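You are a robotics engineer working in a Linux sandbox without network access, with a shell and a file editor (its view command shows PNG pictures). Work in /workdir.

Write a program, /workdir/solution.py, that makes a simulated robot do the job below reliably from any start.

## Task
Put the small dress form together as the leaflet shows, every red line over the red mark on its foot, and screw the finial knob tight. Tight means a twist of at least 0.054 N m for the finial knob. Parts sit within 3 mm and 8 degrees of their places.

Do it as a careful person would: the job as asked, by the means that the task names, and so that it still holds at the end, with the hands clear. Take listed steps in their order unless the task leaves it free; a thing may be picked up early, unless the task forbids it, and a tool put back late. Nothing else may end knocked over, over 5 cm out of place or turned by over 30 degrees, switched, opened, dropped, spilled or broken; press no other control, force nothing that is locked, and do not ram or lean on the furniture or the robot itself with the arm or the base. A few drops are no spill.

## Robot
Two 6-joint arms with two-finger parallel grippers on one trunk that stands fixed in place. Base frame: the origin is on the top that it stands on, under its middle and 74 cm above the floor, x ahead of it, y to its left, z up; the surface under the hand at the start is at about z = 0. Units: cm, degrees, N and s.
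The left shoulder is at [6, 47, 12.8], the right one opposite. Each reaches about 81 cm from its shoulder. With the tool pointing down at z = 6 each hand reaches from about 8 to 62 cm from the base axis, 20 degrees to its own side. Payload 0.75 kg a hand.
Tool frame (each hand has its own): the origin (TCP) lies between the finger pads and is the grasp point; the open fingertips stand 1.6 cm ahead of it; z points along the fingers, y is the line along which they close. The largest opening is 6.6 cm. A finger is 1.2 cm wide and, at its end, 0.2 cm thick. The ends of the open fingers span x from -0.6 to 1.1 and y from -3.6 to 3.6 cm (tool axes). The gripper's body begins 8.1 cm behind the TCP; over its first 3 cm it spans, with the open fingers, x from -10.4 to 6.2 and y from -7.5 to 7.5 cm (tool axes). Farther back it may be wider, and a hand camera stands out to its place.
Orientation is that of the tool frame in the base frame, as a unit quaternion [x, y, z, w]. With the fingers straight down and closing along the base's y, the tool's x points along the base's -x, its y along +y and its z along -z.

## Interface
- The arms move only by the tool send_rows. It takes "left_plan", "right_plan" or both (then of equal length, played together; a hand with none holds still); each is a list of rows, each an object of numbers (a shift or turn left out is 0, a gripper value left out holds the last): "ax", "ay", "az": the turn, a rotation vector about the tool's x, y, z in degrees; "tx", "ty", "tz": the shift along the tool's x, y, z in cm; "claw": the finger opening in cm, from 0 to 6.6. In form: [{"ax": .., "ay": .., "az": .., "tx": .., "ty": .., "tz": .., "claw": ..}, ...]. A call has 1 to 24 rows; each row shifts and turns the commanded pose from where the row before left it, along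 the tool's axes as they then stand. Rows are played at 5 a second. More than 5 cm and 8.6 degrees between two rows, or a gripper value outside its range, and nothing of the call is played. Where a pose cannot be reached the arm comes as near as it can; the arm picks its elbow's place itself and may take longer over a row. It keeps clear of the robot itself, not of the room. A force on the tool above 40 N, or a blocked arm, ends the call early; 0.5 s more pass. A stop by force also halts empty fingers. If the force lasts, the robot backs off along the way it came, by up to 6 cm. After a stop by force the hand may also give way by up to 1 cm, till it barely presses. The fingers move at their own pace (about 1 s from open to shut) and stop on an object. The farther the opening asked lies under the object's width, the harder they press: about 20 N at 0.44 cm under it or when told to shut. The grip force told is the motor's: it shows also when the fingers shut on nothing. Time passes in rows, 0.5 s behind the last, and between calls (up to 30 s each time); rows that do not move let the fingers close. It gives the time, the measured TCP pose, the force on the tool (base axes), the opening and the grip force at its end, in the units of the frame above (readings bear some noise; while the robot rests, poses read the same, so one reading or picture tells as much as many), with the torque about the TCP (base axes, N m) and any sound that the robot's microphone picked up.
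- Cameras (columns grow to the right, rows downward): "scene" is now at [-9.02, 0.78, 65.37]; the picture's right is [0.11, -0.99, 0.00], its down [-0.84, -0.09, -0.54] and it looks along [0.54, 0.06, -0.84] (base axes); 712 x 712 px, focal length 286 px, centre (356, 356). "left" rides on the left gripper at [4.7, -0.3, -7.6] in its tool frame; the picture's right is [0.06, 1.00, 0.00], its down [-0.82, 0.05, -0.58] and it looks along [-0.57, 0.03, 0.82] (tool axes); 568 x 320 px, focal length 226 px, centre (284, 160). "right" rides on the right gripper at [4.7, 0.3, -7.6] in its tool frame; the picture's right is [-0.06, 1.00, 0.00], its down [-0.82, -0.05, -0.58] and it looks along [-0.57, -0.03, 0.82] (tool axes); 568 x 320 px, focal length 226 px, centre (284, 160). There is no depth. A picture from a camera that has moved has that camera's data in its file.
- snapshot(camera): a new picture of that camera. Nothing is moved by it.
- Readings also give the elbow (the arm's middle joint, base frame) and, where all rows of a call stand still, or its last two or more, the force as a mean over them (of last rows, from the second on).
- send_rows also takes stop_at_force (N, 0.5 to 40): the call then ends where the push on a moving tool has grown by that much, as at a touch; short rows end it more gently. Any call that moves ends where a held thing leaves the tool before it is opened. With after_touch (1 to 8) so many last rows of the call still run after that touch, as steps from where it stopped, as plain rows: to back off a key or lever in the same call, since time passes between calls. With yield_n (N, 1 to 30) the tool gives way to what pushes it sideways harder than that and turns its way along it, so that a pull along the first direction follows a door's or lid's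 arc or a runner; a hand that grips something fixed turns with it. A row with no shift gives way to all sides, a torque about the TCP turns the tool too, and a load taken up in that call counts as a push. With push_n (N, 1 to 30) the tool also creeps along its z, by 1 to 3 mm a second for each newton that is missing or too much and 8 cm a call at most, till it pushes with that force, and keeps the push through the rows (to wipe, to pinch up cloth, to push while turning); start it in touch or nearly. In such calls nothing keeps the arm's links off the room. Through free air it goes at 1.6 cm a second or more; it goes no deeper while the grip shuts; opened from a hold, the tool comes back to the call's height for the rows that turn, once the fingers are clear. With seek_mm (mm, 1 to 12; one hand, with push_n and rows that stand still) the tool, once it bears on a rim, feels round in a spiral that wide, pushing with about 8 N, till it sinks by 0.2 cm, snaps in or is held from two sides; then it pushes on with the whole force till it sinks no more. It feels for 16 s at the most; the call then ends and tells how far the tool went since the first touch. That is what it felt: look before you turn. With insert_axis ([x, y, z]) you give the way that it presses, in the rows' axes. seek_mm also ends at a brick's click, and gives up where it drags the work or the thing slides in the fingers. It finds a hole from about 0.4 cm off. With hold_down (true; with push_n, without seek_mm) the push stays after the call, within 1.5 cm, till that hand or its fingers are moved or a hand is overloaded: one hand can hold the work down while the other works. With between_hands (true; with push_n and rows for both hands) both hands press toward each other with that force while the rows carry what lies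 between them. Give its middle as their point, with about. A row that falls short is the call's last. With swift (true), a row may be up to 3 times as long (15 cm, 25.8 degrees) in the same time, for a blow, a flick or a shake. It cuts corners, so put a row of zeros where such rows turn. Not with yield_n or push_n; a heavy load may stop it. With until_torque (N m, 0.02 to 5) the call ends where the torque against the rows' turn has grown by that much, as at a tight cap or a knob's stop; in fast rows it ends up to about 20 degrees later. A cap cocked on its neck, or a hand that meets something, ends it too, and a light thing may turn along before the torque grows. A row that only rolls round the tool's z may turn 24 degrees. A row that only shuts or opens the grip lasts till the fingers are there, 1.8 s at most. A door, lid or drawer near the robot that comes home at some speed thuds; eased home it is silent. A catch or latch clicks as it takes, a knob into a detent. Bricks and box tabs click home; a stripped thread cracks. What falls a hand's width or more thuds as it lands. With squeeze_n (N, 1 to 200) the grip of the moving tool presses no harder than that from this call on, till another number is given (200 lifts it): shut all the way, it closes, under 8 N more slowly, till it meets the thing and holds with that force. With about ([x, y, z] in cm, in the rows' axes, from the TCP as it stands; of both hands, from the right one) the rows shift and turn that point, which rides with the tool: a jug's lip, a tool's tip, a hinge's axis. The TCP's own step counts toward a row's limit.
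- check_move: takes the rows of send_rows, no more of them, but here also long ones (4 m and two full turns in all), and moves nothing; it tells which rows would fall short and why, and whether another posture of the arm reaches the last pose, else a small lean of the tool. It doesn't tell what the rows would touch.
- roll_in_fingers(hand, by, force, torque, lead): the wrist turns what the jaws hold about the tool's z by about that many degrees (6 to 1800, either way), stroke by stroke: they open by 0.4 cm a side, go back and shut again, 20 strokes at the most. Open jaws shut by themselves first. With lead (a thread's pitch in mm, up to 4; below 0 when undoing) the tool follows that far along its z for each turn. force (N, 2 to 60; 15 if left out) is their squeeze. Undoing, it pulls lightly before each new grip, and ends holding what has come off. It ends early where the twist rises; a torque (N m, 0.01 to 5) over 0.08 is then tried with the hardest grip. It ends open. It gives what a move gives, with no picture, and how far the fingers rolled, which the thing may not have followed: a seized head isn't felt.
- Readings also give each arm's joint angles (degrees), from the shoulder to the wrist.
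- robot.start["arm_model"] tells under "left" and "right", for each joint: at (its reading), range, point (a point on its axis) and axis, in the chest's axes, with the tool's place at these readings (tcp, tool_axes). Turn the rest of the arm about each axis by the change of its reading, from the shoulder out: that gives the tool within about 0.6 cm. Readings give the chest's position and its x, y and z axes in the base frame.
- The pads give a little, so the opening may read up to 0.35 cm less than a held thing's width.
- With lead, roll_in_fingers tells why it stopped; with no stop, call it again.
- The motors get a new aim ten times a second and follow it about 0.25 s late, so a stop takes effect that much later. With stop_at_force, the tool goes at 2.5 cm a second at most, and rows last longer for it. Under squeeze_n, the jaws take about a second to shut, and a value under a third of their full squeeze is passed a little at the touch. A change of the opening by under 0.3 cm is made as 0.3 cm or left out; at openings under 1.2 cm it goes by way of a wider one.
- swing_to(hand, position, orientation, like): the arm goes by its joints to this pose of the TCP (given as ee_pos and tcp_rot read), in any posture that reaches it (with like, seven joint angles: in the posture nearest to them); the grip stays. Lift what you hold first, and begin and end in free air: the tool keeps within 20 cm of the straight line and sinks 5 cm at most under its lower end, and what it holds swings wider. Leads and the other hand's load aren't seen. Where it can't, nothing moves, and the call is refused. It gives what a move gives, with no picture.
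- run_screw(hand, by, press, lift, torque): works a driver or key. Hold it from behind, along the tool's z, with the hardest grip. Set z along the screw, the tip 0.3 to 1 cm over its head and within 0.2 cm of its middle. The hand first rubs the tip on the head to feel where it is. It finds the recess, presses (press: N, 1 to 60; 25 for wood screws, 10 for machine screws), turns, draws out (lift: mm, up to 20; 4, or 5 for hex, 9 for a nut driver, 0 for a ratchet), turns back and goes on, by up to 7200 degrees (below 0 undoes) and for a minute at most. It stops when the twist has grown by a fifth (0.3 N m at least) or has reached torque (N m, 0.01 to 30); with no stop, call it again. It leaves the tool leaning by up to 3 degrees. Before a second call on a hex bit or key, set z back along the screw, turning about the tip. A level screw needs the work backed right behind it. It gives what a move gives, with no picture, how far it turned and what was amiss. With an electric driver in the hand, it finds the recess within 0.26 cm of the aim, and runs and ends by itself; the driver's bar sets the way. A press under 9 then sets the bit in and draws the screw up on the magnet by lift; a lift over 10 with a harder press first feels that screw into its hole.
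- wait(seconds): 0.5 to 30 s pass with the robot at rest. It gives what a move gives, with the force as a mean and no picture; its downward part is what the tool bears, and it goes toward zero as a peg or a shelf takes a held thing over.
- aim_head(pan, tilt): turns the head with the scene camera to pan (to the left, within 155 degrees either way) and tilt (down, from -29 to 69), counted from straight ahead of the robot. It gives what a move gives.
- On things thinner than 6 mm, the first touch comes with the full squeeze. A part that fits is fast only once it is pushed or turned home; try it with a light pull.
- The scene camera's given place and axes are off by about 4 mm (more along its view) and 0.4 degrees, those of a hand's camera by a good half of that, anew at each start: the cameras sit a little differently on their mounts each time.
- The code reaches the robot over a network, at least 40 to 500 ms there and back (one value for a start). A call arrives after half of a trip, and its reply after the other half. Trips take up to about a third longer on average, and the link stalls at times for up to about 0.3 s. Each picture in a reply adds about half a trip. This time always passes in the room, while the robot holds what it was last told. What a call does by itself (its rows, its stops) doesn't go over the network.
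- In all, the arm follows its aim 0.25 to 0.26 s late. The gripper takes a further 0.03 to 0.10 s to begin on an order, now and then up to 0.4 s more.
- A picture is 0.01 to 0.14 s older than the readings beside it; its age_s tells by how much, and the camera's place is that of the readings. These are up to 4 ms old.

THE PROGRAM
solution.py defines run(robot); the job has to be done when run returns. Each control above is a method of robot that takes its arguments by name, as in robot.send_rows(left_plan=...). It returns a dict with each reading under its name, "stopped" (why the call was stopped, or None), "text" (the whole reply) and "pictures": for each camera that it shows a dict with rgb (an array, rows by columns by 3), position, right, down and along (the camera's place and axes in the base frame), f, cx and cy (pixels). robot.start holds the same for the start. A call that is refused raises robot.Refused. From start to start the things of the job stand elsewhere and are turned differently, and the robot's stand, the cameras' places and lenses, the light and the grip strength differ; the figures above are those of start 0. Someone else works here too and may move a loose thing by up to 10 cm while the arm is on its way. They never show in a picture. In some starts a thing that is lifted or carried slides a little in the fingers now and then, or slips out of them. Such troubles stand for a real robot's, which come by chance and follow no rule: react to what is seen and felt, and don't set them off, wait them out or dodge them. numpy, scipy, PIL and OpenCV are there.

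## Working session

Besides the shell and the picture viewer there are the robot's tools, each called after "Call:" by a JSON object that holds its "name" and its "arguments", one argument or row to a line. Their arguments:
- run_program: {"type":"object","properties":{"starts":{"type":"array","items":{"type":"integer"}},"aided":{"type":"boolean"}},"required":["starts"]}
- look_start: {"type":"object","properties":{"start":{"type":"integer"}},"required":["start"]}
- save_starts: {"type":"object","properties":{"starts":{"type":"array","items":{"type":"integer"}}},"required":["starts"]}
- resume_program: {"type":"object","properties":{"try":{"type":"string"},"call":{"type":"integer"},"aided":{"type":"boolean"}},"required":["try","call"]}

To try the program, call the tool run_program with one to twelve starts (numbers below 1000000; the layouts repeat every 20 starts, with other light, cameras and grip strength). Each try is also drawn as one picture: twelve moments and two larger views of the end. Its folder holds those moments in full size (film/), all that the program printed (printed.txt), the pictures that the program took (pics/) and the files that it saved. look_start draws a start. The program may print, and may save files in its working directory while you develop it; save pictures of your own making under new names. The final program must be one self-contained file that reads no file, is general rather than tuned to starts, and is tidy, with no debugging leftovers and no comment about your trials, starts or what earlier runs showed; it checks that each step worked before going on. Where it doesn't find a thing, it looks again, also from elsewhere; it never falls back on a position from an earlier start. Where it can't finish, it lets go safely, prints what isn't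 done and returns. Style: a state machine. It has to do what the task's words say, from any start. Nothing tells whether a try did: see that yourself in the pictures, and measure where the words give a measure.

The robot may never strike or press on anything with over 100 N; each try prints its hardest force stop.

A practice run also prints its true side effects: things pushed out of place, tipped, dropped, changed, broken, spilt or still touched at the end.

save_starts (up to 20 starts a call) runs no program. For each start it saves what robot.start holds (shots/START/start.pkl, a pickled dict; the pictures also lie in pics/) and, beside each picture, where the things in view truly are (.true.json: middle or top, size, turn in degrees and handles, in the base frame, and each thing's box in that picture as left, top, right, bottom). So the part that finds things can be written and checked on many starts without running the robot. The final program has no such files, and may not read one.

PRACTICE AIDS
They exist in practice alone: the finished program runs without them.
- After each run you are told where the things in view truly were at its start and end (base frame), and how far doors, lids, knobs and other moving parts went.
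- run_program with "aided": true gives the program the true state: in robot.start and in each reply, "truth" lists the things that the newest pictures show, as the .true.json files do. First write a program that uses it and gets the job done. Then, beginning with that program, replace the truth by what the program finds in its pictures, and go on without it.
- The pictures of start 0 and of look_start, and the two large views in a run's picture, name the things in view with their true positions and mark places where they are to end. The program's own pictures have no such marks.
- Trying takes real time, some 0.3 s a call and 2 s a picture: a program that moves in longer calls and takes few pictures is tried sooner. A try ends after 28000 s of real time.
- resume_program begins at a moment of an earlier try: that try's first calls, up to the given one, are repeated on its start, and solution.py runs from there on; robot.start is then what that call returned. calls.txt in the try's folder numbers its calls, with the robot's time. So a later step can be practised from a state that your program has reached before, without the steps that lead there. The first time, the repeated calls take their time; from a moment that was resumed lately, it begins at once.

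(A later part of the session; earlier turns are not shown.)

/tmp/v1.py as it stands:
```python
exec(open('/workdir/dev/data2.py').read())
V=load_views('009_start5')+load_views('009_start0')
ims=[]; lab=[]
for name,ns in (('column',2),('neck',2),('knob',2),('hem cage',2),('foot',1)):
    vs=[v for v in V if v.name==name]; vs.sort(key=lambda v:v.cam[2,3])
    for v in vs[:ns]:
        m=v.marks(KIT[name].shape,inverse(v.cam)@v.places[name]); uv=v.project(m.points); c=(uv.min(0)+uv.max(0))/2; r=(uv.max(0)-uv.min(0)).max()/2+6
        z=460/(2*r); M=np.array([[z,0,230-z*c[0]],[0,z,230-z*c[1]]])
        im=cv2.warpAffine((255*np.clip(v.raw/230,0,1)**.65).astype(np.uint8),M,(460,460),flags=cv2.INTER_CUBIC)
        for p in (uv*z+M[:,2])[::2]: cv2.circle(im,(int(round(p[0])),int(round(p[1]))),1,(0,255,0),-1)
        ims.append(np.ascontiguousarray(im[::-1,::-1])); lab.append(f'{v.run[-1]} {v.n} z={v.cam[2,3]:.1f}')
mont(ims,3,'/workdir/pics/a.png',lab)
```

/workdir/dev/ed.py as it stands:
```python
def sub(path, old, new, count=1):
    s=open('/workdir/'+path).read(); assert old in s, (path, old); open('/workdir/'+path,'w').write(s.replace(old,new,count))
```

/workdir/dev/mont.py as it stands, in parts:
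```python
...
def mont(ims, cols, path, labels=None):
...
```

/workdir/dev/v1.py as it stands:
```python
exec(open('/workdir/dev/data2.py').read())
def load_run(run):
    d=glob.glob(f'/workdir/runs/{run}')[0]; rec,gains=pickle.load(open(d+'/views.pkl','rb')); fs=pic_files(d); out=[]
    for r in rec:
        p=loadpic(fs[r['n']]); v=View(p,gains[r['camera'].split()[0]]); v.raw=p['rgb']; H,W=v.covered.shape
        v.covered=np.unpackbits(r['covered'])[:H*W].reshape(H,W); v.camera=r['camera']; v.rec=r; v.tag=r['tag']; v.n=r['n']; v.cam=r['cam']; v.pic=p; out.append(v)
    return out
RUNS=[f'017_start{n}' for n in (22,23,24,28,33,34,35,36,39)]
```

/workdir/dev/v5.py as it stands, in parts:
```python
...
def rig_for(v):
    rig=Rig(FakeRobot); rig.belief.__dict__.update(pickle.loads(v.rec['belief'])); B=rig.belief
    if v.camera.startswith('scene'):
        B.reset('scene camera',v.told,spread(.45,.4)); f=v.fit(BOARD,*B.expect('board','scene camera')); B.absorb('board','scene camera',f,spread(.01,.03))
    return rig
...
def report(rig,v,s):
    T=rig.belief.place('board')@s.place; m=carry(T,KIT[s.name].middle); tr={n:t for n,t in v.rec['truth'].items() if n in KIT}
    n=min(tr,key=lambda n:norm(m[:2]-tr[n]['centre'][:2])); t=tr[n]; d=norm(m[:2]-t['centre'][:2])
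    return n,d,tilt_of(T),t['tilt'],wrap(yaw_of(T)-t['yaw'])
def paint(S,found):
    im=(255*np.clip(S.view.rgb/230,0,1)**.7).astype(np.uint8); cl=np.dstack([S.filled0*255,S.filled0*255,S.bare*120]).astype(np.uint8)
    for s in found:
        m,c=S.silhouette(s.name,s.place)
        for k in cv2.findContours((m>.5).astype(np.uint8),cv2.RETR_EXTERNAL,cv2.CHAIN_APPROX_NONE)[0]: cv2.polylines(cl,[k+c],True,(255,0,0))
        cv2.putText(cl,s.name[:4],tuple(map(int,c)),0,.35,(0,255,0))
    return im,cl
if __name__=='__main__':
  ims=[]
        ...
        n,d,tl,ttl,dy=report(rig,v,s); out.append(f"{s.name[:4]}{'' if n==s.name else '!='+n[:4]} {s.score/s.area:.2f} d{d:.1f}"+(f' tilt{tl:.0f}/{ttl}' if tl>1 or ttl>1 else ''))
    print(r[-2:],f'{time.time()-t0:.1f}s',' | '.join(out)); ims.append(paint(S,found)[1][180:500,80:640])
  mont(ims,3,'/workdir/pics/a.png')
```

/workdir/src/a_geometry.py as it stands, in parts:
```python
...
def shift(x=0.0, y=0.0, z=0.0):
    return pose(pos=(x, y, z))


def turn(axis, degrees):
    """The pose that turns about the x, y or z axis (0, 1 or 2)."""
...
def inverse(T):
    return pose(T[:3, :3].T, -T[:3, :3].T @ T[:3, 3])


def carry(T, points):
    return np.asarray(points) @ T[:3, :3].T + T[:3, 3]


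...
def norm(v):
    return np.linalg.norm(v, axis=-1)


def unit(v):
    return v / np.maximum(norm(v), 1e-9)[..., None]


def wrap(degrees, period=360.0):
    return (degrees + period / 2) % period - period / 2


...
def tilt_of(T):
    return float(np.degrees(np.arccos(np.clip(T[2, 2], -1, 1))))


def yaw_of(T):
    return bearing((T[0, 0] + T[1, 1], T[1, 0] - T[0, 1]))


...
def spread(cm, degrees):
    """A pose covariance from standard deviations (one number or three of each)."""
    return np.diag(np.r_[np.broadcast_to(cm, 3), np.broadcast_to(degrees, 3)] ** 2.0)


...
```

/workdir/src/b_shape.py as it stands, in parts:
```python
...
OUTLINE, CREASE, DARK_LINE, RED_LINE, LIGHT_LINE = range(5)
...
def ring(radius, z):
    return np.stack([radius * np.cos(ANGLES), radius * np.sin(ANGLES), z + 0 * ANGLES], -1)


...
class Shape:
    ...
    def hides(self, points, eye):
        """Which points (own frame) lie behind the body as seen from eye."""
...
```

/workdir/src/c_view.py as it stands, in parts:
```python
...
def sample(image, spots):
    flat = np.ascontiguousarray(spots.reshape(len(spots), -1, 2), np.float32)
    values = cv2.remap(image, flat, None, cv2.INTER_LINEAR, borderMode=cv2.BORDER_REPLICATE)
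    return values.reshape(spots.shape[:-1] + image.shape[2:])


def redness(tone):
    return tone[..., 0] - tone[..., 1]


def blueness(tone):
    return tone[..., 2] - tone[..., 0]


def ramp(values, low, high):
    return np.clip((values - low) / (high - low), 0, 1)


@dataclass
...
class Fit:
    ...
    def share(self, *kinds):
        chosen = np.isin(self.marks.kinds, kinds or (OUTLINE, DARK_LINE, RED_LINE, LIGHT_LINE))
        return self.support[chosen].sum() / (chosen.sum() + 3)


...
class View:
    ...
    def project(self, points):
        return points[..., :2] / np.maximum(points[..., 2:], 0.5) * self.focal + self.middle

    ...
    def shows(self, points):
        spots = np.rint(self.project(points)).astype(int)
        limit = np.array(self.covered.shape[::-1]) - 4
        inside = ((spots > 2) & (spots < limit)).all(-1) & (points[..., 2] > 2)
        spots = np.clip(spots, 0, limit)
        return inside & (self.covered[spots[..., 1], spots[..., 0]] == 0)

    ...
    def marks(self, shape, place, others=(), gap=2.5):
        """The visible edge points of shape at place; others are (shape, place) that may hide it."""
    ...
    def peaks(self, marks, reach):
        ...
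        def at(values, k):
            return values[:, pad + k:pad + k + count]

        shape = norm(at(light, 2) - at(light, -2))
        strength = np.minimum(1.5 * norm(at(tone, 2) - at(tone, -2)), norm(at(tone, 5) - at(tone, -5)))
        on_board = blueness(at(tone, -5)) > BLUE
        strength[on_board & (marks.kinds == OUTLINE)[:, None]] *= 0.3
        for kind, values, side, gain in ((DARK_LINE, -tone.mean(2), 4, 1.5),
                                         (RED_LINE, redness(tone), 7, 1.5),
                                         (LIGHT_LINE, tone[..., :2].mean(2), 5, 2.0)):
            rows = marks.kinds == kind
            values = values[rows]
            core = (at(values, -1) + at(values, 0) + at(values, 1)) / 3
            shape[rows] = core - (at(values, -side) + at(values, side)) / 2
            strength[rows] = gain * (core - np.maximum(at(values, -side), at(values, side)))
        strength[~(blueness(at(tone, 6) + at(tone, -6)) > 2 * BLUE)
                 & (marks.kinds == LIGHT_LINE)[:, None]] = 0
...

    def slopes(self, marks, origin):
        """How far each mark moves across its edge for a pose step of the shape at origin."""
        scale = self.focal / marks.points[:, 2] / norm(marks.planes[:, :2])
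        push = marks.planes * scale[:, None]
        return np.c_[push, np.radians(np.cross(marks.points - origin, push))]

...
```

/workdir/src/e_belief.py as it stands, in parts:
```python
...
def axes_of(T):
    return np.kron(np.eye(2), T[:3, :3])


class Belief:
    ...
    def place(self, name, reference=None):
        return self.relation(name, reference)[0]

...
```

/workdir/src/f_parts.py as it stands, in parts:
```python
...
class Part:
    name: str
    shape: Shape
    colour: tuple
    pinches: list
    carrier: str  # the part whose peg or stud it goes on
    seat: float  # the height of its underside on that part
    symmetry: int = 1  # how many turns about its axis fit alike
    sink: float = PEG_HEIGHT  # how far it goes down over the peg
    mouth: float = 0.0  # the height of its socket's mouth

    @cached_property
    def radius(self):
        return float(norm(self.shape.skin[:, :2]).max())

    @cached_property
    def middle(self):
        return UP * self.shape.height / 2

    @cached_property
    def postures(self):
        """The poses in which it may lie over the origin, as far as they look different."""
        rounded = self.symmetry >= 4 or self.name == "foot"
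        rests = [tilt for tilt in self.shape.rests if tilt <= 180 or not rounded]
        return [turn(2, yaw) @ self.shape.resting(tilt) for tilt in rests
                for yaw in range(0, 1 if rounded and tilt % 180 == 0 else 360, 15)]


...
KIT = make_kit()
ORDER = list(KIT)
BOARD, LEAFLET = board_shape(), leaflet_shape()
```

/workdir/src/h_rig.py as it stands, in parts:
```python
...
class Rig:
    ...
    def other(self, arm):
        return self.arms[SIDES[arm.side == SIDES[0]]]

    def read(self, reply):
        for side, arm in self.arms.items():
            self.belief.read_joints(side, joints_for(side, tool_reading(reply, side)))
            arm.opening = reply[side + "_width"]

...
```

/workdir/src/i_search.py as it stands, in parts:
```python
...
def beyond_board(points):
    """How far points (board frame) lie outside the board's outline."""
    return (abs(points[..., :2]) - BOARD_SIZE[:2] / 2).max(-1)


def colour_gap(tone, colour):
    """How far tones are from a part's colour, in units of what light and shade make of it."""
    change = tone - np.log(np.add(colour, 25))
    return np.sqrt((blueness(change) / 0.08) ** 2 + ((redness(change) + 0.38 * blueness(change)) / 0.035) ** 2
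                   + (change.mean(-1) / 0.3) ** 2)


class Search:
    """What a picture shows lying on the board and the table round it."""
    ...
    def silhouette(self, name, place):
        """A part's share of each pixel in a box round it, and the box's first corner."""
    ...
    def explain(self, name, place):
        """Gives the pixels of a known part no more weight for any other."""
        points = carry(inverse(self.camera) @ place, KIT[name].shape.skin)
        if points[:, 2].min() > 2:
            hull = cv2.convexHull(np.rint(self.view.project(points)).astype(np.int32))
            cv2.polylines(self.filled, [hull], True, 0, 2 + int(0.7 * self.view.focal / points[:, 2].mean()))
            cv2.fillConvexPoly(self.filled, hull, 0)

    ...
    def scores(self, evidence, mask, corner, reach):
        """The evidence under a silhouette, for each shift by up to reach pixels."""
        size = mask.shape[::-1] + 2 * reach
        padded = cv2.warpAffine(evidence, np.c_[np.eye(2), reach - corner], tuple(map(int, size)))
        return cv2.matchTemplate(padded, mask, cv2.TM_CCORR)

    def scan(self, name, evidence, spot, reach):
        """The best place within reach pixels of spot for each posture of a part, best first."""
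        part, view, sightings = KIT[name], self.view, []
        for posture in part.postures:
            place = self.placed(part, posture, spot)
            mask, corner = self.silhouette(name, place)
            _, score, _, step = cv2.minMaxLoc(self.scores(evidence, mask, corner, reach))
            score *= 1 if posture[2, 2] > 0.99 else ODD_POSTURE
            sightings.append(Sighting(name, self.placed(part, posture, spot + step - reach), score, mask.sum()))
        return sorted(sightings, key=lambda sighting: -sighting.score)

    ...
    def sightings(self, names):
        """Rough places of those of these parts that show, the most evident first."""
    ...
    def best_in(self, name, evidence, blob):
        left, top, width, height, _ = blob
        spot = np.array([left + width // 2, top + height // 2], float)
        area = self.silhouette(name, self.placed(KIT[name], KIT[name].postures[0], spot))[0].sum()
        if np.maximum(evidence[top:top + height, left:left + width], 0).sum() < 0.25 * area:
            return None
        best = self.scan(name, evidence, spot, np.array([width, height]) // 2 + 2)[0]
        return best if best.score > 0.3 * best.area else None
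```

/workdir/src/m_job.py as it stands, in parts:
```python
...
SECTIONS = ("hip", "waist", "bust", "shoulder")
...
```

View /workdir/pics/a.png

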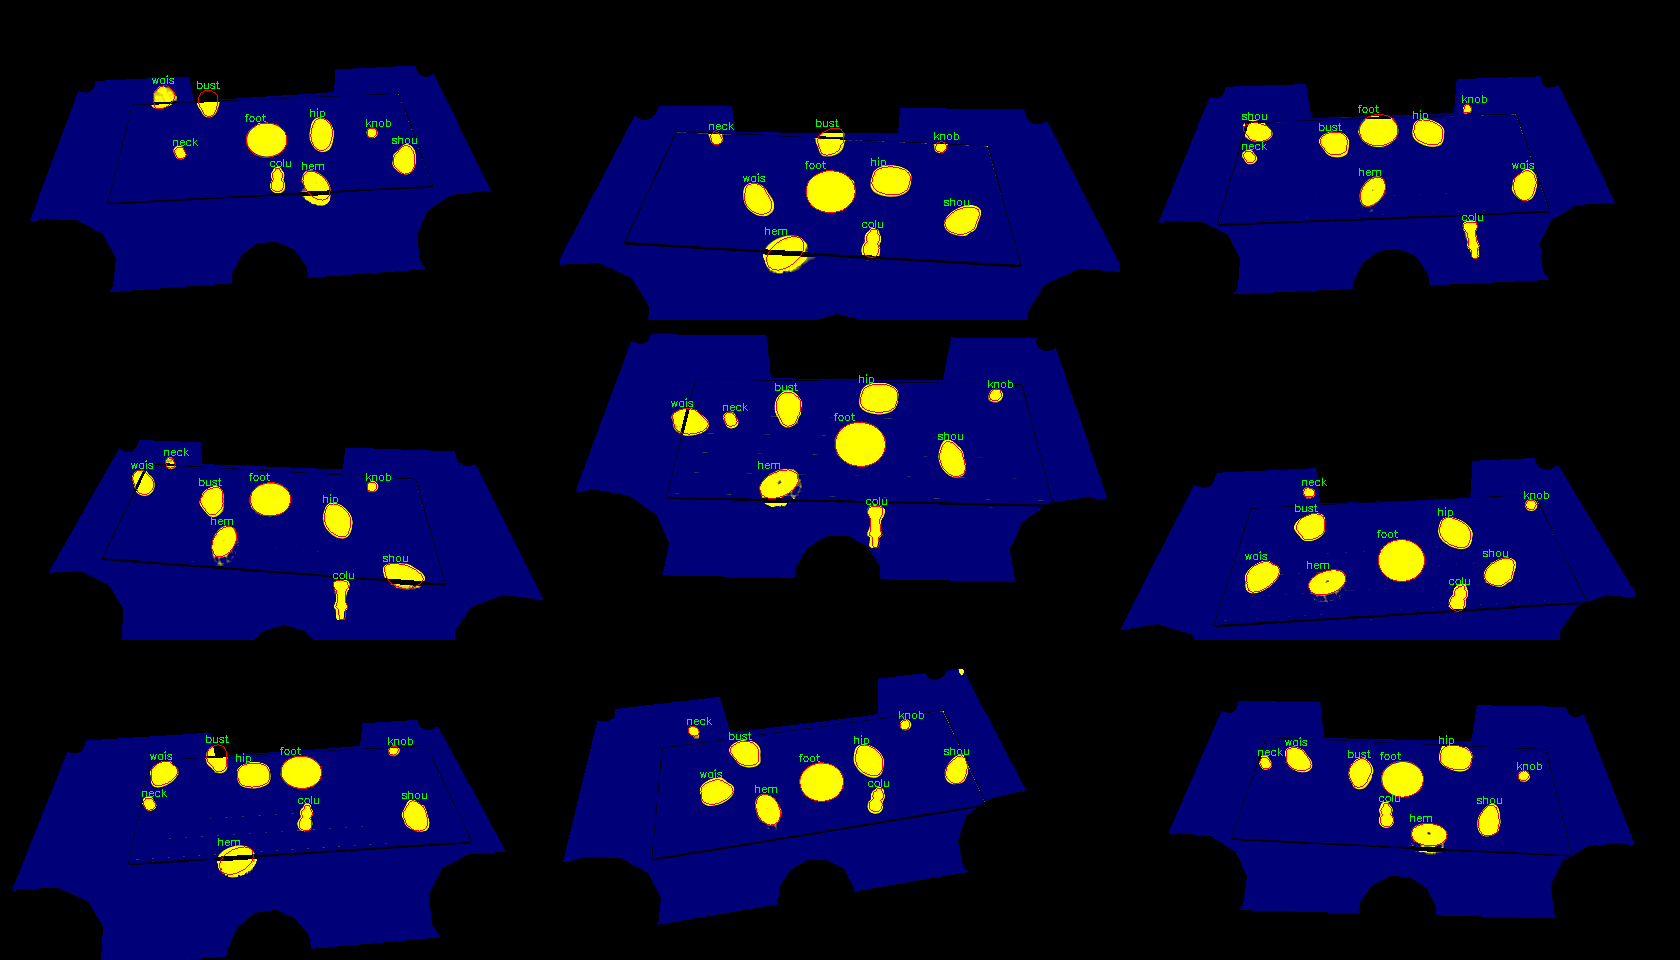

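```bash
cd /workdir; python - <<'E'
exec(open('/workdir/dev/ed.py').read())
sub('src/c_view.py','''    def slopes(self, marks, origin):''','''    def red_mark(self, shape, place, others=()):
        """From -1 to 1, whether the shape's red mark shows where it should; 0 where it is out of sight."""
        if shape.red is None:
            return 0.0
        points, normals = shape.red
        facing = (unit(inverse(place)[:3, 3] - points) * normals).sum(1) > 0.25
        points = carry(place, points)
        seen = facing & self.shows(points)
        for body, where in [(shape, place), *others]:
            back = inverse(where)
            seen &= ~body.hides(carry(back, points), back[:3, 3])
        tone = sample(self.tone, self.project(points)[:, None] + ring(2, 0)[::6, :2] * np.linspace(0, 1, 3)[:, None, None, None])
        red = ramp((redness(tone) + 0.38 * blueness(tone)).max((0, 2)), 0.02, 0.08)
        return float(((2 * red - 1) * seen).mean())

    def slopes(self, marks, origin):''')
sub('src/c_view.py','''        tone = sample(self.tone, self.project(points)[:, None] + ring(2, 0)[::6, :2] * np.linspace(0, 1, 3)[:, None, None, None])
        red = ramp((redness(tone) + 0.38 * blueness(tone)).max((0, 2)), 0.02, 0.08)
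''','''        tone = sample(self.tone, self.project(points)[:, None] + list(itertools.product(range(-2, 3), repeat=2)))
        red = ramp(redness(tone).max(1), 0.03, 0.09)
''')
sub('src/c_view.py','''def redness(tone):
    return tone[..., 0] - tone[..., 1]


def blueness(tone):
    return tone[..., 2] - tone[..., 0]
''','''def blueness(tone):
    return tone[..., 2] - tone[..., 0]


def redness(tone):
    """How much redder a tone is than cloth, wood or steel of the same warmth."""
    return tone[..., 0] - tone[..., 1] + 0.38 * blueness(tone)
''')
sub('src/c_view.py','(RED_LINE, redness(tone), 7, 1.5)','(RED_LINE, tone[..., 0] - tone[..., 1], 7, 1.5)')
sub('src/i_search.py','''((redness(change) + 0.38 * blueness(change)) / 0.035) ** 2
                   + (change.mean(-1) / 0.3) ** 2)''','''(redness(change) / 0.035) ** 2 + (change.mean(-1) / 0.3) ** 2)''')
sub('src/i_search.py','best.score > 0.3 * best.area','best.score > 0.22 * best.area')
sub('src/i_search.py','''        part, view, sightings = KIT[name], self.view, []''','''        part, sightings = KIT[name], []''')
E
cat >> src/i_search.py <<'E'

    def weigh(self, name, evidence, place):
        return float(self.scores(evidence, *self.silhouette(name, place), np.zeros(2, int))[0, 0])

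    def close_up(self, names, middle, others):
        """Fits of these parts to what lies near middle (board frame), with their ratings, best first."""
        view, back = self.view, inverse(self.camera)
        middle = carry(back, middle)
        spot, reach = view.project(middle), np.full(2, int(2.2 * view.focal / middle[2]))
        evidence = {name: self.evidence(name) for name in names}
        options = sorted((sighting for name in names for sighting in self.scan(name, evidence[name], spot, reach)),
                         key=lambda sighting: -sighting.score)
        top, chosen, rated = options[0].score, [], []
        for option in options:
            kin = [other for other in chosen if other.name == option.name]
            if option.score > max(0.75 * top, 0.2 * option.area) and len(kin) < 4 and not any(
                    other.place[:3, 2] @ option.place[:3, 2] > 0.93 for other in kin):
                chosen.append(option)
        for option in chosen:
            shape = KIT[option.name].shape
            doubt = axes_of(back) @ lying_doubt(option.name, option.place) @ axes_of(back).T
            for angle in KIT[option.name].spins:
                fit = view.fit(shape, back @ option.place @ turn(2, angle), doubt, others)
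                if fit:
                    region = self.weigh(option.name, evidence[option.name], self.camera @ fit.pose) / top
                    rated.append((option, fit, region, fit.share(*range(4)), view.red_mark(shape, fit.pose, others)))
        return rated


def lying_doubt(name, place):
    """The covariance of a rough place (board frame). Over the board's edge a part may be tilted."""
    beyond = beyond_board(carry(place, KIT[name].shape.skin))
    if beyond.min() < 0.3 and beyond.max() > 0.5:
        return spread((0.5, 0.5, 0.25), (6, 6, 9))
    return spread((0.4, 0.4, 0.03), (0.3, 0.3, 9)) if tilt_of(place) < 1 else spread((0.4, 0.4, 0.1), (6, 6, 9))
E
python - <<'E'
exec(open('/workdir/dev/ed.py').read())
sub('src/f_parts.py','''    @cached_property
    def postures(self):''','''    @cached_property
    def spins(self):
        """The turns about its axis that its silhouette hardly tells apart."""
        return {"foot": range(0, 360, 15), "column": range(0, 90, 18)}.get(self.name, range(0, 360 // self.symmetry, 180))

    @cached_property
    def postures(self):''')
E
cat > dev/v6.py <<'E'
exec(open('/workdir/dev/v5.py').read().split("if __name__")[0])
for r in RUNS:
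    vs=load_run(r); v=[v for v in vs if v.tag=='scene'][0]; rig=rig_for(v); found=Search(rig,v).sightings(ORDER); near={report(rig,v,s)[0]:s for s in found}; tr0=v.rec['truth']
    for v in vs:
        if v.tag not in KIT or (len(sys.argv)>1 and v.tag[:3] not in sys.argv[1:]): continue
        rig=rig_for(v); S=Search(rig,v); s=near[v.tag]; t0=time.time(); t=v.rec['truth'][v.tag]
        rest=[o for o in found if o is not s]; back=inverse(S.camera)
        for o in rest: S.explain(o.name,o.place)
        rated=S.close_up(ORDER,carry(s.place,KIT[s.name].middle),[(KIT[o.name].shape,back@o.place) for o in rest])
        rated.sort(key=lambda x:-(x[2]+x[3]+.3*x[4])); out=[]
        for o,f,reg,sh,red in rated[:3]:
            T=rig.belief.place(v.camera)@f.pose; m=carry(T,KIT[o.name].middle); sym=360/KIT[o.name].symmetry
            out.append(f"{o.name[:4]} t{tilt_of(T):.0f} y{wrap(yaw_of(T)-t['yaw'],sym):.0f} d{norm(m[:2]-t['centre'][:2]):.1f} [{reg:.2f} {sh:.2f} {red:.2f}]")
        print(r[-2:],v.tag[:4],f"t{t['tilt']}",f'{time.time()-t0:.1f}s','  ' if rated and rated[0][0].name==v.tag else '!!',' | '.join(out))
E
python dev/v6.py
```

```text
22 wais t13 0.7s !! neck t93 y28 d2.3 [0.71 0.35 0.00] | neck t6 y-39 d2.5 [0.68 0.34 0.00] | neck t90 y12 d2.4 [0.47 0.30 0.00]
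22 neck t0 0.7s    neck t0 y17 d0.1 [1.00 0.72 0.00] | neck t96 y-12 d0.6 [1.00 0.64 0.00] | neck t175 y-39 d0.7 [1.01 0.58 0.00]
22 bust t0 1.1s    bust t0 y0 d0.3 [1.00 0.75 0.00] | shou t174 y-118 d1.0 [0.97 0.60 0.00] | wais t176 y125 d0.7 [0.98 0.50 0.00]
22 shou t0 1.0s    shou t0 y-0 d0.2 [1.02 0.57 0.00] | wais t1 y178 d0.3 [0.97 0.39 -0.06] | shou t111 y1 d1.1 [0.92 0.32 0.00]
22 knob t0 0.7s    knob t0 y-5 d0.2 [0.98 0.78 0.00] | knob t126 y-6 d0.5 [0.96 0.67 0.00] | knob t94 y-5 d1.2 [0.93 0.64 0.00]
22 hip t0 0.9s    hip t0 y-1 d0.2 [1.01 0.73 0.00] | hip t0 y178 d0.1 [1.01 0.68 0.00] | hip t176 y9 d0.5 [1.02 0.61 0.00]
22 hem  t0 0.7s    hem  t1 y-1 d0.2 [0.97 0.74 0.00] | hem  t172 y-63 d2.6 [0.67 0.21 0.00] | hem  t86 y-22 d1.5 [0.69 0.15 0.00]
22 colu t0 0.7s    colu t0 y0 d0.1 [1.01 0.82 0.00] | colu t0 y1 d0.1 [1.01 0.82 0.00] | colu t0 y-1 d0.1 [1.00 0.82 0.00]
22 foot t0 1.4s    foot t0 y-1 d0.1 [1.00 0.78 1.00] | foot t0 y-1 d0.1 [1.00 0.77 1.00] | foot t0 y-15 d0.1 [1.00 0.69 -0.69]
23 neck t0 0.7s    neck t0 y-22 d0.2 [0.99 0.80 0.00] | neck t91 y-35 d0.5 [1.00 0.65 0.00] | neck t174 y43 d0.6 [0.89 0.60 0.00]
23 wais t0 0.9s    wais t0 y-1 d0.1 [0.98 0.82 1.00] | wais t0 y179 d0.0 [0.95 0.72 0.00] | bust t150 y173 d1.1 [0.88 0.42 0.56]
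23 hem  t14 0.7s    hem  t14 y1 d0.3 [1.07 0.79 0.00] | hem  t175 y-16 d1.6 [0.88 0.23 0.00]
23 bust t0 0.9s    bust t0 y-0 d0.4 [0.89 0.76 0.00] | wais t176 y175 d0.6 [0.88 0.61 0.00] | wais t174 y-143 d0.8 [0.88 0.56 0.00]
23 foot t0 1.3s    foot t0 y-1 d0.1 [1.00 0.80 1.00] | foot t0 y-1 d0.1 [1.00 0.80 1.00] | foot t0 y14 d0.1 [1.00 0.73 -0.80]
23 shou t0 0.9s    shou t0 y-1 d0.1 [1.01 0.71 1.00] | shou t0 y180 d0.1 [0.96 0.63 0.00] | wais t1 y5 d0.2 [0.88 0.40 1.00]
23 knob t0 0.7s    knob t0 y-1 d0.1 [0.99 0.82 0.00] | knob t124 y2 d0.3 [0.97 0.68 0.00] | knob t95 y-4 d1.0 [0.94 0.64 0.00]
23 hip t0 0.8s    hip t0 y-0 d0.1 [0.99 0.82 0.15] | hip t1 y-180 d0.1 [0.99 0.75 0.00] | hip t177 y-69 d0.5 [1.00 0.60 0.22]
23 colu t0 0.7s    colu t0 y1 d0.0 [1.01 0.83 0.00] | colu t0 y1 d0.0 [1.01 0.82 0.00] | colu t0 y4 d0.0 [1.00 0.82 0.00]
24 neck t0 0.7s    neck t0 y-20 d0.1 [1.01 0.78 0.00] | neck t92 y-18 d0.6 [1.02 0.66 0.00] | neck t89 y-12 d0.4 [1.02 0.63 0.00]
24 wais t0 1.0s    wais t0 y0 d0.1 [0.99 0.79 1.00] | wais t0 y-179 d0.2 [0.98 0.65 0.00] | wais t104 y-172 d0.3 [0.94 0.55 0.00]
24 bust t0 1.0s    bust t0 y0 d0.2 [1.00 0.87 0.00] | wais t169 y102 d1.1 [0.95 0.58 0.00] | shou t178 y28 d1.0 [0.85 0.49 0.00]
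24 hem  t0 0.7s    hem  t0 y0 d0.1 [0.99 0.75 0.00] | hem  t95 y44 d0.7 [0.92 0.28 0.00] | hem  t92 y22 d2.5 [0.84 0.33 0.00]
24 foot t0 1.3s    foot t0 y1 d0.1 [1.00 0.80 1.00] | foot t0 y1 d0.1 [1.00 0.80 1.00] | foot t175 y-78 d1.5 [0.93 0.58 0.00]
24 shou t0 1.0s    shou t0 y0 d0.1 [1.02 0.66 0.00] | shou t108 y164 d0.7 [0.99 0.45 0.00] | shou t109 y-9 d0.7 [0.97 0.39 0.00]
24 knob t85 0.7s    knob t86 y-3 d0.3 [1.11 0.80 0.00] | knob t136 y1 d0.3 [1.07 0.48 0.00] | knob t106 y-6 d0.3 [1.01 0.54 0.00]
24 colu t94 0.8s    colu t94 y9 d0.2 [1.09 0.90 0.00] | colu t94 y6 d0.2 [1.09 0.90 0.00] | colu t94 y3 d0.2 [1.09 0.89 0.00]
24 hip t0 0.9s    hip t0 y-0 d0.1 [0.98 0.82 0.00] | hip t175 y63 d0.5 [1.00 0.62 0.00] | hip t0 y180 d0.2 [0.98 0.71 -0.88]
28 wais t0 1.0s    wais t3 y-180 d0.1 [0.99 0.62 0.00] | wais t1 y-0 d0.0 [0.98 0.69 -0.36] | wais t150 y-179 d1.0 [0.96 0.53 0.00]
28 neck t0 0.7s    neck t1 y-8 d0.0 [0.70 0.73 0.00] | neck t138 y-30 d0.6 [0.82 0.41 0.00] | neck t92 y-11 d1.1 [0.74 0.37 0.00]
28 bust t0 1.0s    bust t0 y0 d0.5 [0.99 0.80 -0.19] | wais t172 y129 d0.9 [0.97 0.56 0.00] | bust t0 y-177 d0.4 [0.96 0.53 0.00]
28 hem  t0 0.7s    hem  t0 y-1 d0.2 [1.01 0.63 0.00] | hem  t103 y26 d0.4 [0.99 0.24 0.00] | hem  t96 y15 d2.9 [0.85 0.32 0.00]
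28 foot t0 1.3s    foot t0 y0 d0.1 [1.00 0.82 1.00] | foot t0 y4 d0.1 [1.00 0.74 1.00] | foot t0 y-85 d0.1 [1.00 0.75 -1.00]
28 shou t0 0.9s    shou t4 y-175 d0.2 [1.00 0.47 0.00] | wais t7 y-2 d0.2 [0.93 0.42 0.00] | wais t5 y179 d0.4 [0.88 0.45 0.00]
28 knob t0 0.7s    knob t0 y-1 d0.0 [0.97 0.84 0.00] | knob t125 y-5 d0.3 [0.96 0.69 0.00] | knob t93 y3 d1.0 [0.93 0.68 0.00]
28 hip t0 0.9s    hip t0 y-0 d0.1 [0.97 0.79 0.00] | hip t176 y113 d0.9 [0.93 0.48 0.00] | hip t158 y-7 d1.1 [0.94 0.46 -0.12]
28 colu t94 0.8s    colu t94 y16 d0.0 [1.20 0.87 0.00] | colu t94 y15 d0.1 [1.19 0.87 0.00] | colu t94 y12 d0.0 [1.19 0.86 0.00]
33 wais t0 1.0s    wais t1 y-1 d0.5 [0.99 0.79 -0.11] | wais t3 y178 d0.7 [1.00 0.66 0.00] | wais t144 y-164 d1.2 [0.90 0.49 0.00]
33 neck t0 0.7s    neck t0 y-31 d0.4 [1.01 0.72 0.00] | neck t91 y30 d0.3 [1.01 0.65 0.00] | neck t90 y31 d0.7 [1.01 0.63 0.00]
33 hem  t0 0.7s    hem  t1 y-1 d0.4 [0.99 0.72 0.00] | hem  t176 y72 d2.5 [0.76 0.22 0.00]
33 bust t0 1.0s    bust t0 y-0 d0.3 [0.99 0.79 0.00] | wais t172 y128 d0.9 [0.99 0.65 -0.19] | shou t177 y-106 d0.6 [0.89 0.63 0.00]
33 knob t0 0.7s    knob t0 y3 d0.3 [0.97 0.79 0.00] | knob t125 y3 d0.6 [0.96 0.68 0.00] | knob t95 y-6 d1.2 [0.93 0.71 0.00]
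33 shou t0 0.9s    shou t0 y-0 d0.3 [1.00 0.67 -0.46] | shou t0 y180 d0.2 [0.94 0.58 0.00] | shou t119 y-173 d1.0 [0.98 0.46 0.00]
33 hip t0 0.8s    hip t1 y-180 d0.2 [0.98 0.67 0.00] | hip t0 y-0 d0.1 [0.98 0.73 -0.77] | hip t180 y178 d0.9 [0.93 0.46 0.00]
33 colu t94 0.8s    colu t94 y-10 d0.1 [1.20 0.82 0.00] | colu t94 y-13 d0.1 [1.19 0.82 0.00] | colu t94 y-15 d0.1 [1.19 0.82 0.00]
33 foot t0 1.3s    foot t0 y-1 d0.2 [1.01 0.81 1.00] | foot t0 y-1 d0.2 [1.01 0.81 1.00] | foot t0 y3 d0.1 [1.01 0.75 1.00]
34 wais t0 1.0s    wais t0 y0 d0.2 [0.98 0.78 0.00] | wais t1 y-180 d0.2 [0.97 0.62 -0.88] | shou t124 y173 d0.8 [0.91 0.39 0.00]
34 neck t137 0.7s    neck t97 y-44 d0.6 [1.01 0.51 0.00] | neck t92 y39 d0.6 [0.99 0.47 0.00] | neck t0 y10 d0.2 [0.91 0.42 0.00]
34 bust t0 1.0s    bust t0 y0 d0.6 [1.00 0.74 -0.19] | wais t172 y-104 d0.7 [0.99 0.59 0.00] | shou t178 y102 d0.5 [0.88 0.62 0.00]
34 hem  t0 0.7s    hem  t0 y-0 d0.3 [1.00 0.72 0.00] | hem  t174 y79 d2.6 [0.72 0.26 0.00]
34 knob t0 0.7s    knob t0 y-3 d0.3 [0.99 0.84 0.00] | knob t122 y2 d0.1 [0.96 0.70 0.00] | knob t93 y0 d0.7 [0.95 0.72 0.00]
34 shou t0 0.9s    shou t0 y-1 d0.6 [1.00 0.68 -0.47] | shou t0 y-180 d0.6 [0.94 0.59 0.00] | shou t113 y176 d1.2 [0.96 0.47 0.00]
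34 hip t0 0.9s    hip t0 y-0 d0.5 [0.98 0.79 -0.25] | hip t0 y-178 d0.4 [0.98 0.67 0.00] | hip t176 y-140 d0.3 [1.01 0.62 0.00]
34 colu t0 0.7s    colu t0 y2 d0.4 [1.00 0.82 0.00] | colu t0 y3 d0.4 [1.00 0.82 0.00] | colu t0 y3 d0.4 [1.00 0.82 0.00]
34 foot t0 1.3s    foot t0 y-0 d0.4 [1.01 0.79 1.00] | foot t0 y-0 d0.4 [1.01 0.79 1.00] | foot t0 y0 d0.4 [1.01 0.78 1.00]
35 neck t0 0.7s    neck t0 y35 d0.2 [1.00 0.78 0.00] | neck t92 y7 d0.5 [1.00 0.69 0.00] | neck t89 y3 d0.4 [1.00 0.63 0.00]
35 wais t0 1.0s    wais t0 y-1 d0.3 [1.01 0.76 0.00] | wais t1 y179 d0.2 [0.99 0.61 0.00] | shou t0 y-179 d0.2 [0.90 0.48 0.00]
35 bust t0 1.0s    bust t0 y0 d0.5 [1.00 0.77 -0.14] | wais t171 y-113 d0.7 [0.98 0.53 0.00] | bust t0 y-179 d0.4 [0.98 0.52 0.00]
35 hem  t13 0.7s    hem  t13 y1 d0.3 [1.02 0.77 0.00] | hem  t99 y-27 d2.8 [0.86 0.16 0.00] | hem  t174 y70 d2.8 [0.77 0.20 0.00]
35 hip t0 0.9s    hip t0 y0 d0.1 [0.98 0.79 -0.23] | hip t1 y-180 d0.2 [0.98 0.68 0.00] | hip t175 y-108 d0.5 [1.00 0.59 0.00]
35 knob t0 0.7s    knob t0 y3 d0.1 [1.01 0.76 0.00] | knob t124 y1 d0.1 [0.99 0.66 0.00] | knob t92 y4 d0.9 [0.95 0.69 0.00]
35 shou t0 0.9s    shou t0 y0 d0.2 [1.02 0.56 -0.41] | wais t0 y-179 d0.1 [0.97 0.48 0.00] | wais t1 y2 d0.0 [0.96 0.44 0.00]
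35 foot t0 1.2s    foot t0 y0 d0.1 [0.99 0.79 1.00] | foot t0 y-0 d0.1 [0.99 0.79 1.00] | foot t0 y3 d0.1 [0.99 0.76 1.00]
35 colu t0 0.6s    colu t0 y2 d0.1 [1.00 0.85 0.00] | colu t0 y0 d0.2 [1.00 0.83 0.00] | colu t0 y1 d0.1 [1.00 0.82 0.00]
36 neck t137 0.7s    neck t137 y43 d0.7 [1.00 0.68 0.00] | neck t88 y-37 d1.1 [0.98 0.54 0.00] | neck t0 y14 d0.8 [0.96 0.53 0.00]
36 wais t0 1.0s    wais t0 y-1 d0.7 [1.01 0.76 0.00] | wais t1 y179 d0.7 [0.97 0.64 -0.75] | wais t145 y-3 d1.0 [0.91 0.48 0.00]
36 bust t0 1.0s    bust t0 y-1 d0.9 [0.99 0.81 0.00] | wais t170 y86 d1.0 [0.94 0.54 0.00] | shou t177 y55 d0.9 [0.85 0.57 0.00]
36 hem  t0 0.7s    hem  t0 y-1 d0.8 [1.00 0.64 0.00] | hem  t94 y-1 d2.8 [0.97 0.28 0.00] | hem  t83 y-7 d0.6 [0.61 0.33 0.00]
36 shou t0 0.8s !! hip t94 y-71 d3.3 [1.22 0.22 0.00] | hip t98 y95 d2.2 [1.16 0.26 0.00] | hip t91 y-36 d1.9 [1.10 0.17 0.00]
36 knob t0 0.7s !! 
36 hip t0 0.6s !! hem  t91 y-31 d1.2 [1.00 0.18 0.00]
36 colu t0 0.6s !! 
36 foot t0 0.7s !! hem  t98 y56 d3.0 [1.19 0.15 0.00]
39 neck t0 0.7s    neck t0 y42 d0.1 [1.00 0.75 0.00] | neck t176 y19 d0.7 [1.05 0.60 0.00] | neck t95 y28 d0.5 [1.01 0.62 0.00]
39 wais t0 0.9s    wais t1 y-0 d0.0 [0.99 0.75 0.62] | wais t0 y-180 d0.1 [0.96 0.69 0.00] | bust t147 y166 d1.3 [0.89 0.37 0.45]
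39 bust t0 1.0s    bust t0 y-0 d0.4 [1.00 0.82 0.00] | wais t170 y-98 d1.4 [1.01 0.57 0.00] | shou t177 y-79 d0.9 [0.88 0.62 0.00]
39 colu t0 0.7s    colu t0 y-2 d0.1 [1.00 0.83 0.00] | colu t0 y-4 d0.1 [1.00 0.83 0.00] | colu t0 y0 d0.1 [1.00 0.82 0.00]
39 knob t0 0.7s    knob t0 y4 d0.1 [0.98 0.85 0.00] | knob t124 y-4 d0.2 [0.95 0.72 0.00] | knob t91 y4 d0.9 [0.94 0.68 0.00]
39 shou t0 0.9s    shou t0 y-1 d0.3 [1.00 0.71 0.79] | shou t0 y180 d0.3 [0.95 0.63 0.00] | shou t124 y-171 d0.9 [0.98 0.58 0.00]
39 hip t0 0.8s    hip t0 y0 d0.2 [1.00 0.80 0.00] | hip t1 y178 d0.2 [1.00 0.68 0.00] | hip t177 y142 d0.7 [0.99 0.55 0.00]
39 hem  t0 0.7s    hem  t1 y-0 d0.3 [1.00 0.73 0.00] | hem  t103 y-29 d1.0 [0.85 0.17 0.00] | hem  t168 y79 d2.0 [0.67 0.20 0.00]
39 foot t0 1.2s    foot t0 y1 d0.1 [0.99 0.80 1.00] | foot t0 y1 d0.1 [0.99 0.80 1.00] | foot t0 y1 d0.1 [0.99 0.80 1.00]
```

```bash
cd /workdir; cat > dev/v7.py <<'E'
exec(open('/workdir/dev/v5.py').read().split("if __name__")[0])
ims=[];lab=[]
for r,tag in (('22','waist'),('34','neck'),('28','shoulder'),('36','start'),('36','hip'),('33','hip')):
    v=[v for v in load_run('017_start'+r) if v.tag==tag][-1]; rig=rig_for(v); S=Search(rig,v); S.filled0=S.filled.copy()
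    im,cl=paint(S,[]); m=v.marks(BOARD,inverse(S.camera))
    for p in v.project(m.points): cv2.circle(cl,tuple(map(int,p)),0,(0,255,0))
    ims+=[im[::-1,::-1],cl[::-1,::-1]]; lab+=[r+tag]*2
mont(ims,4,'/workdir/pics/a.png',lab)
for r in RUNS:
  for v in load_run(r):
    if v.tag in SECTIONS and not (r[-2:]=='36' and v.camera[0]=='r'):
        t=v.rec['truth'][v.tag]
        if t['tilt']>2: continue
        sh=KIT[v.tag].shape; out=[]
        for a in (0,180):
            T=inverse(v.cam)@shift(*t['centre'][:2],.9)@turn(2,t['yaw']+a); f=v.fit(sh,T,axes_of(inverse(v.cam))@spread((.5,.5,.03),(.3,.3,3))@axes_of(v.cam))
            p,n=sh.red; fac=(unit(inverse(f.pose)[:3,3]-p)*n).sum(1)
            if fac.max()<.15: continue
            tone=sample(v.tone,v.project(carry(f.pose,p))[:,None]+list(itertools.product(range(-2,3),repeat=2)))
            print(r[-2:],v.tag[:4],'TRUE ' if a==0 else 'false',f'facing {np.median(fac):.2f} bright {np.median(tone):.2f} red {np.median(redness(tone).max(1)[fac>.1]):.3f} base {np.median(redness(tone)):.3f} ridge {f.share(RED_LINE):.2f} n {(f.marks.kinds==RED_LINE).sum()} share {f.share(*range(4)):.2f}')
E
python dev/v7.py
```

```text
22 bust false facing -0.10 bright 4.29 red -0.004 base -0.011 ridge 0.00 n 0 share 0.52
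22 shou false facing 0.40 bright 4.78 red -0.010 base -0.016 ridge 0.00 n 10 share 0.40
23 wais TRUE  facing 0.75 bright 4.71 red 0.160 base 0.079 ridge 0.72 n 11 share 0.82
23 bust false facing -0.14 bright 4.80 red -0.015 base -0.018 ridge 0.00 n 2 share 0.49
23 shou TRUE  facing 0.87 bright 4.93 red 0.114 base 0.056 ridge 0.74 n 13 share 0.71
23 hip TRUE  facing 0.43 bright 4.84 red 0.063 base 0.022 ridge 0.55 n 10 share 0.82
24 wais TRUE  facing 0.72 bright 4.83 red 0.128 base 0.066 ridge 0.71 n 11 share 0.79
24 bust false facing 0.30 bright 4.86 red -0.010 base -0.014 ridge 0.00 n 8 share 0.59
24 shou false facing 0.74 bright 4.84 red -0.014 base -0.020 ridge 0.00 n 12 share 0.57
24 hip false facing 0.40 bright 4.58 red -0.016 base -0.024 ridge 0.00 n 10 share 0.71
28 wais TRUE  facing 0.53 bright 4.85 red 0.052 base 0.021 ridge 0.59 n 11 share 0.69
28 bust TRUE  facing 0.20 bright 4.53 red 0.010 base -0.002 ridge 0.20 n 2 share 0.80
28 shou TRUE  facing 0.32 bright 4.77 red 0.014 base 0.001 ridge 0.25 n 9 share 0.61
28 hip false facing 0.54 bright 4.48 red -0.017 base -0.021 ridge 0.00 n 11 share 0.67
33 wais TRUE  facing 0.71 bright 5.03 red 0.055 base 0.028 ridge 0.58 n 10 share 0.76
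33 bust false facing 0.19 bright 4.43 red -0.005 base -0.012 ridge 0.00 n 2 share 0.54
33 shou TRUE  facing 0.70 bright 4.64 red 0.047 base 0.021 ridge 0.52 n 12 share 0.67
33 hip TRUE  facing 0.43 bright 4.88 red 0.033 base 0.011 ridge 0.38 n 11 share 0.73
34 wais false facing 0.34 bright 4.53 red 0.003 base -0.005 ridge 0.00 n 8 share 0.62
34 bust TRUE  facing 0.01 bright 5.04 red 0.001 base -0.010 ridge 0.02 n 3 share 0.75
34 shou TRUE  facing 0.67 bright 4.98 red 0.045 base 0.015 ridge 0.53 n 12 share 0.68
34 hip TRUE  facing 0.20 bright 4.55 red 0.028 base 0.006 ridge 0.00 n 0 share 0.79
35 wais TRUE  facing 0.20 bright 4.77 red 0.023 base 0.006 ridge 0.00 n 0 share 0.76
35 bust TRUE  facing 0.25 bright 4.30 red 0.050 base 0.020 ridge 0.31 n 3 share 0.77
35 hip TRUE  facing 0.43 bright 4.64 red 0.054 base 0.016 ridge 0.47 n 10 share 0.79
35 shou TRUE  facing 0.25 bright 4.96 red 0.035 base 0.013 ridge 0.23 n 2 share 0.56
35 shou false facing 0.18 bright 4.76 red -0.008 base -0.015 ridge 0.00 n 0 share 0.47
36 wais false facing 0.29 bright 5.13 red -0.011 base -0.019 ridge 0.00 n 3 share 0.64
36 bust false facing 0.39 bright 4.68 red -0.007 base -0.016 ridge 0.00 n 11 share 0.52
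39 wais TRUE  facing 0.75 bright 4.67 red 0.078 base 0.037 ridge 0.67 n 10 share 0.75
39 bust false facing 0.25 bright 4.27 red -0.008 base -0.018 ridge 0.00 n 3 share 0.53
39 shou TRUE  facing 0.89 bright 4.68 red 0.085 base 0.046 ridge 0.69 n 12 share 0.70
```

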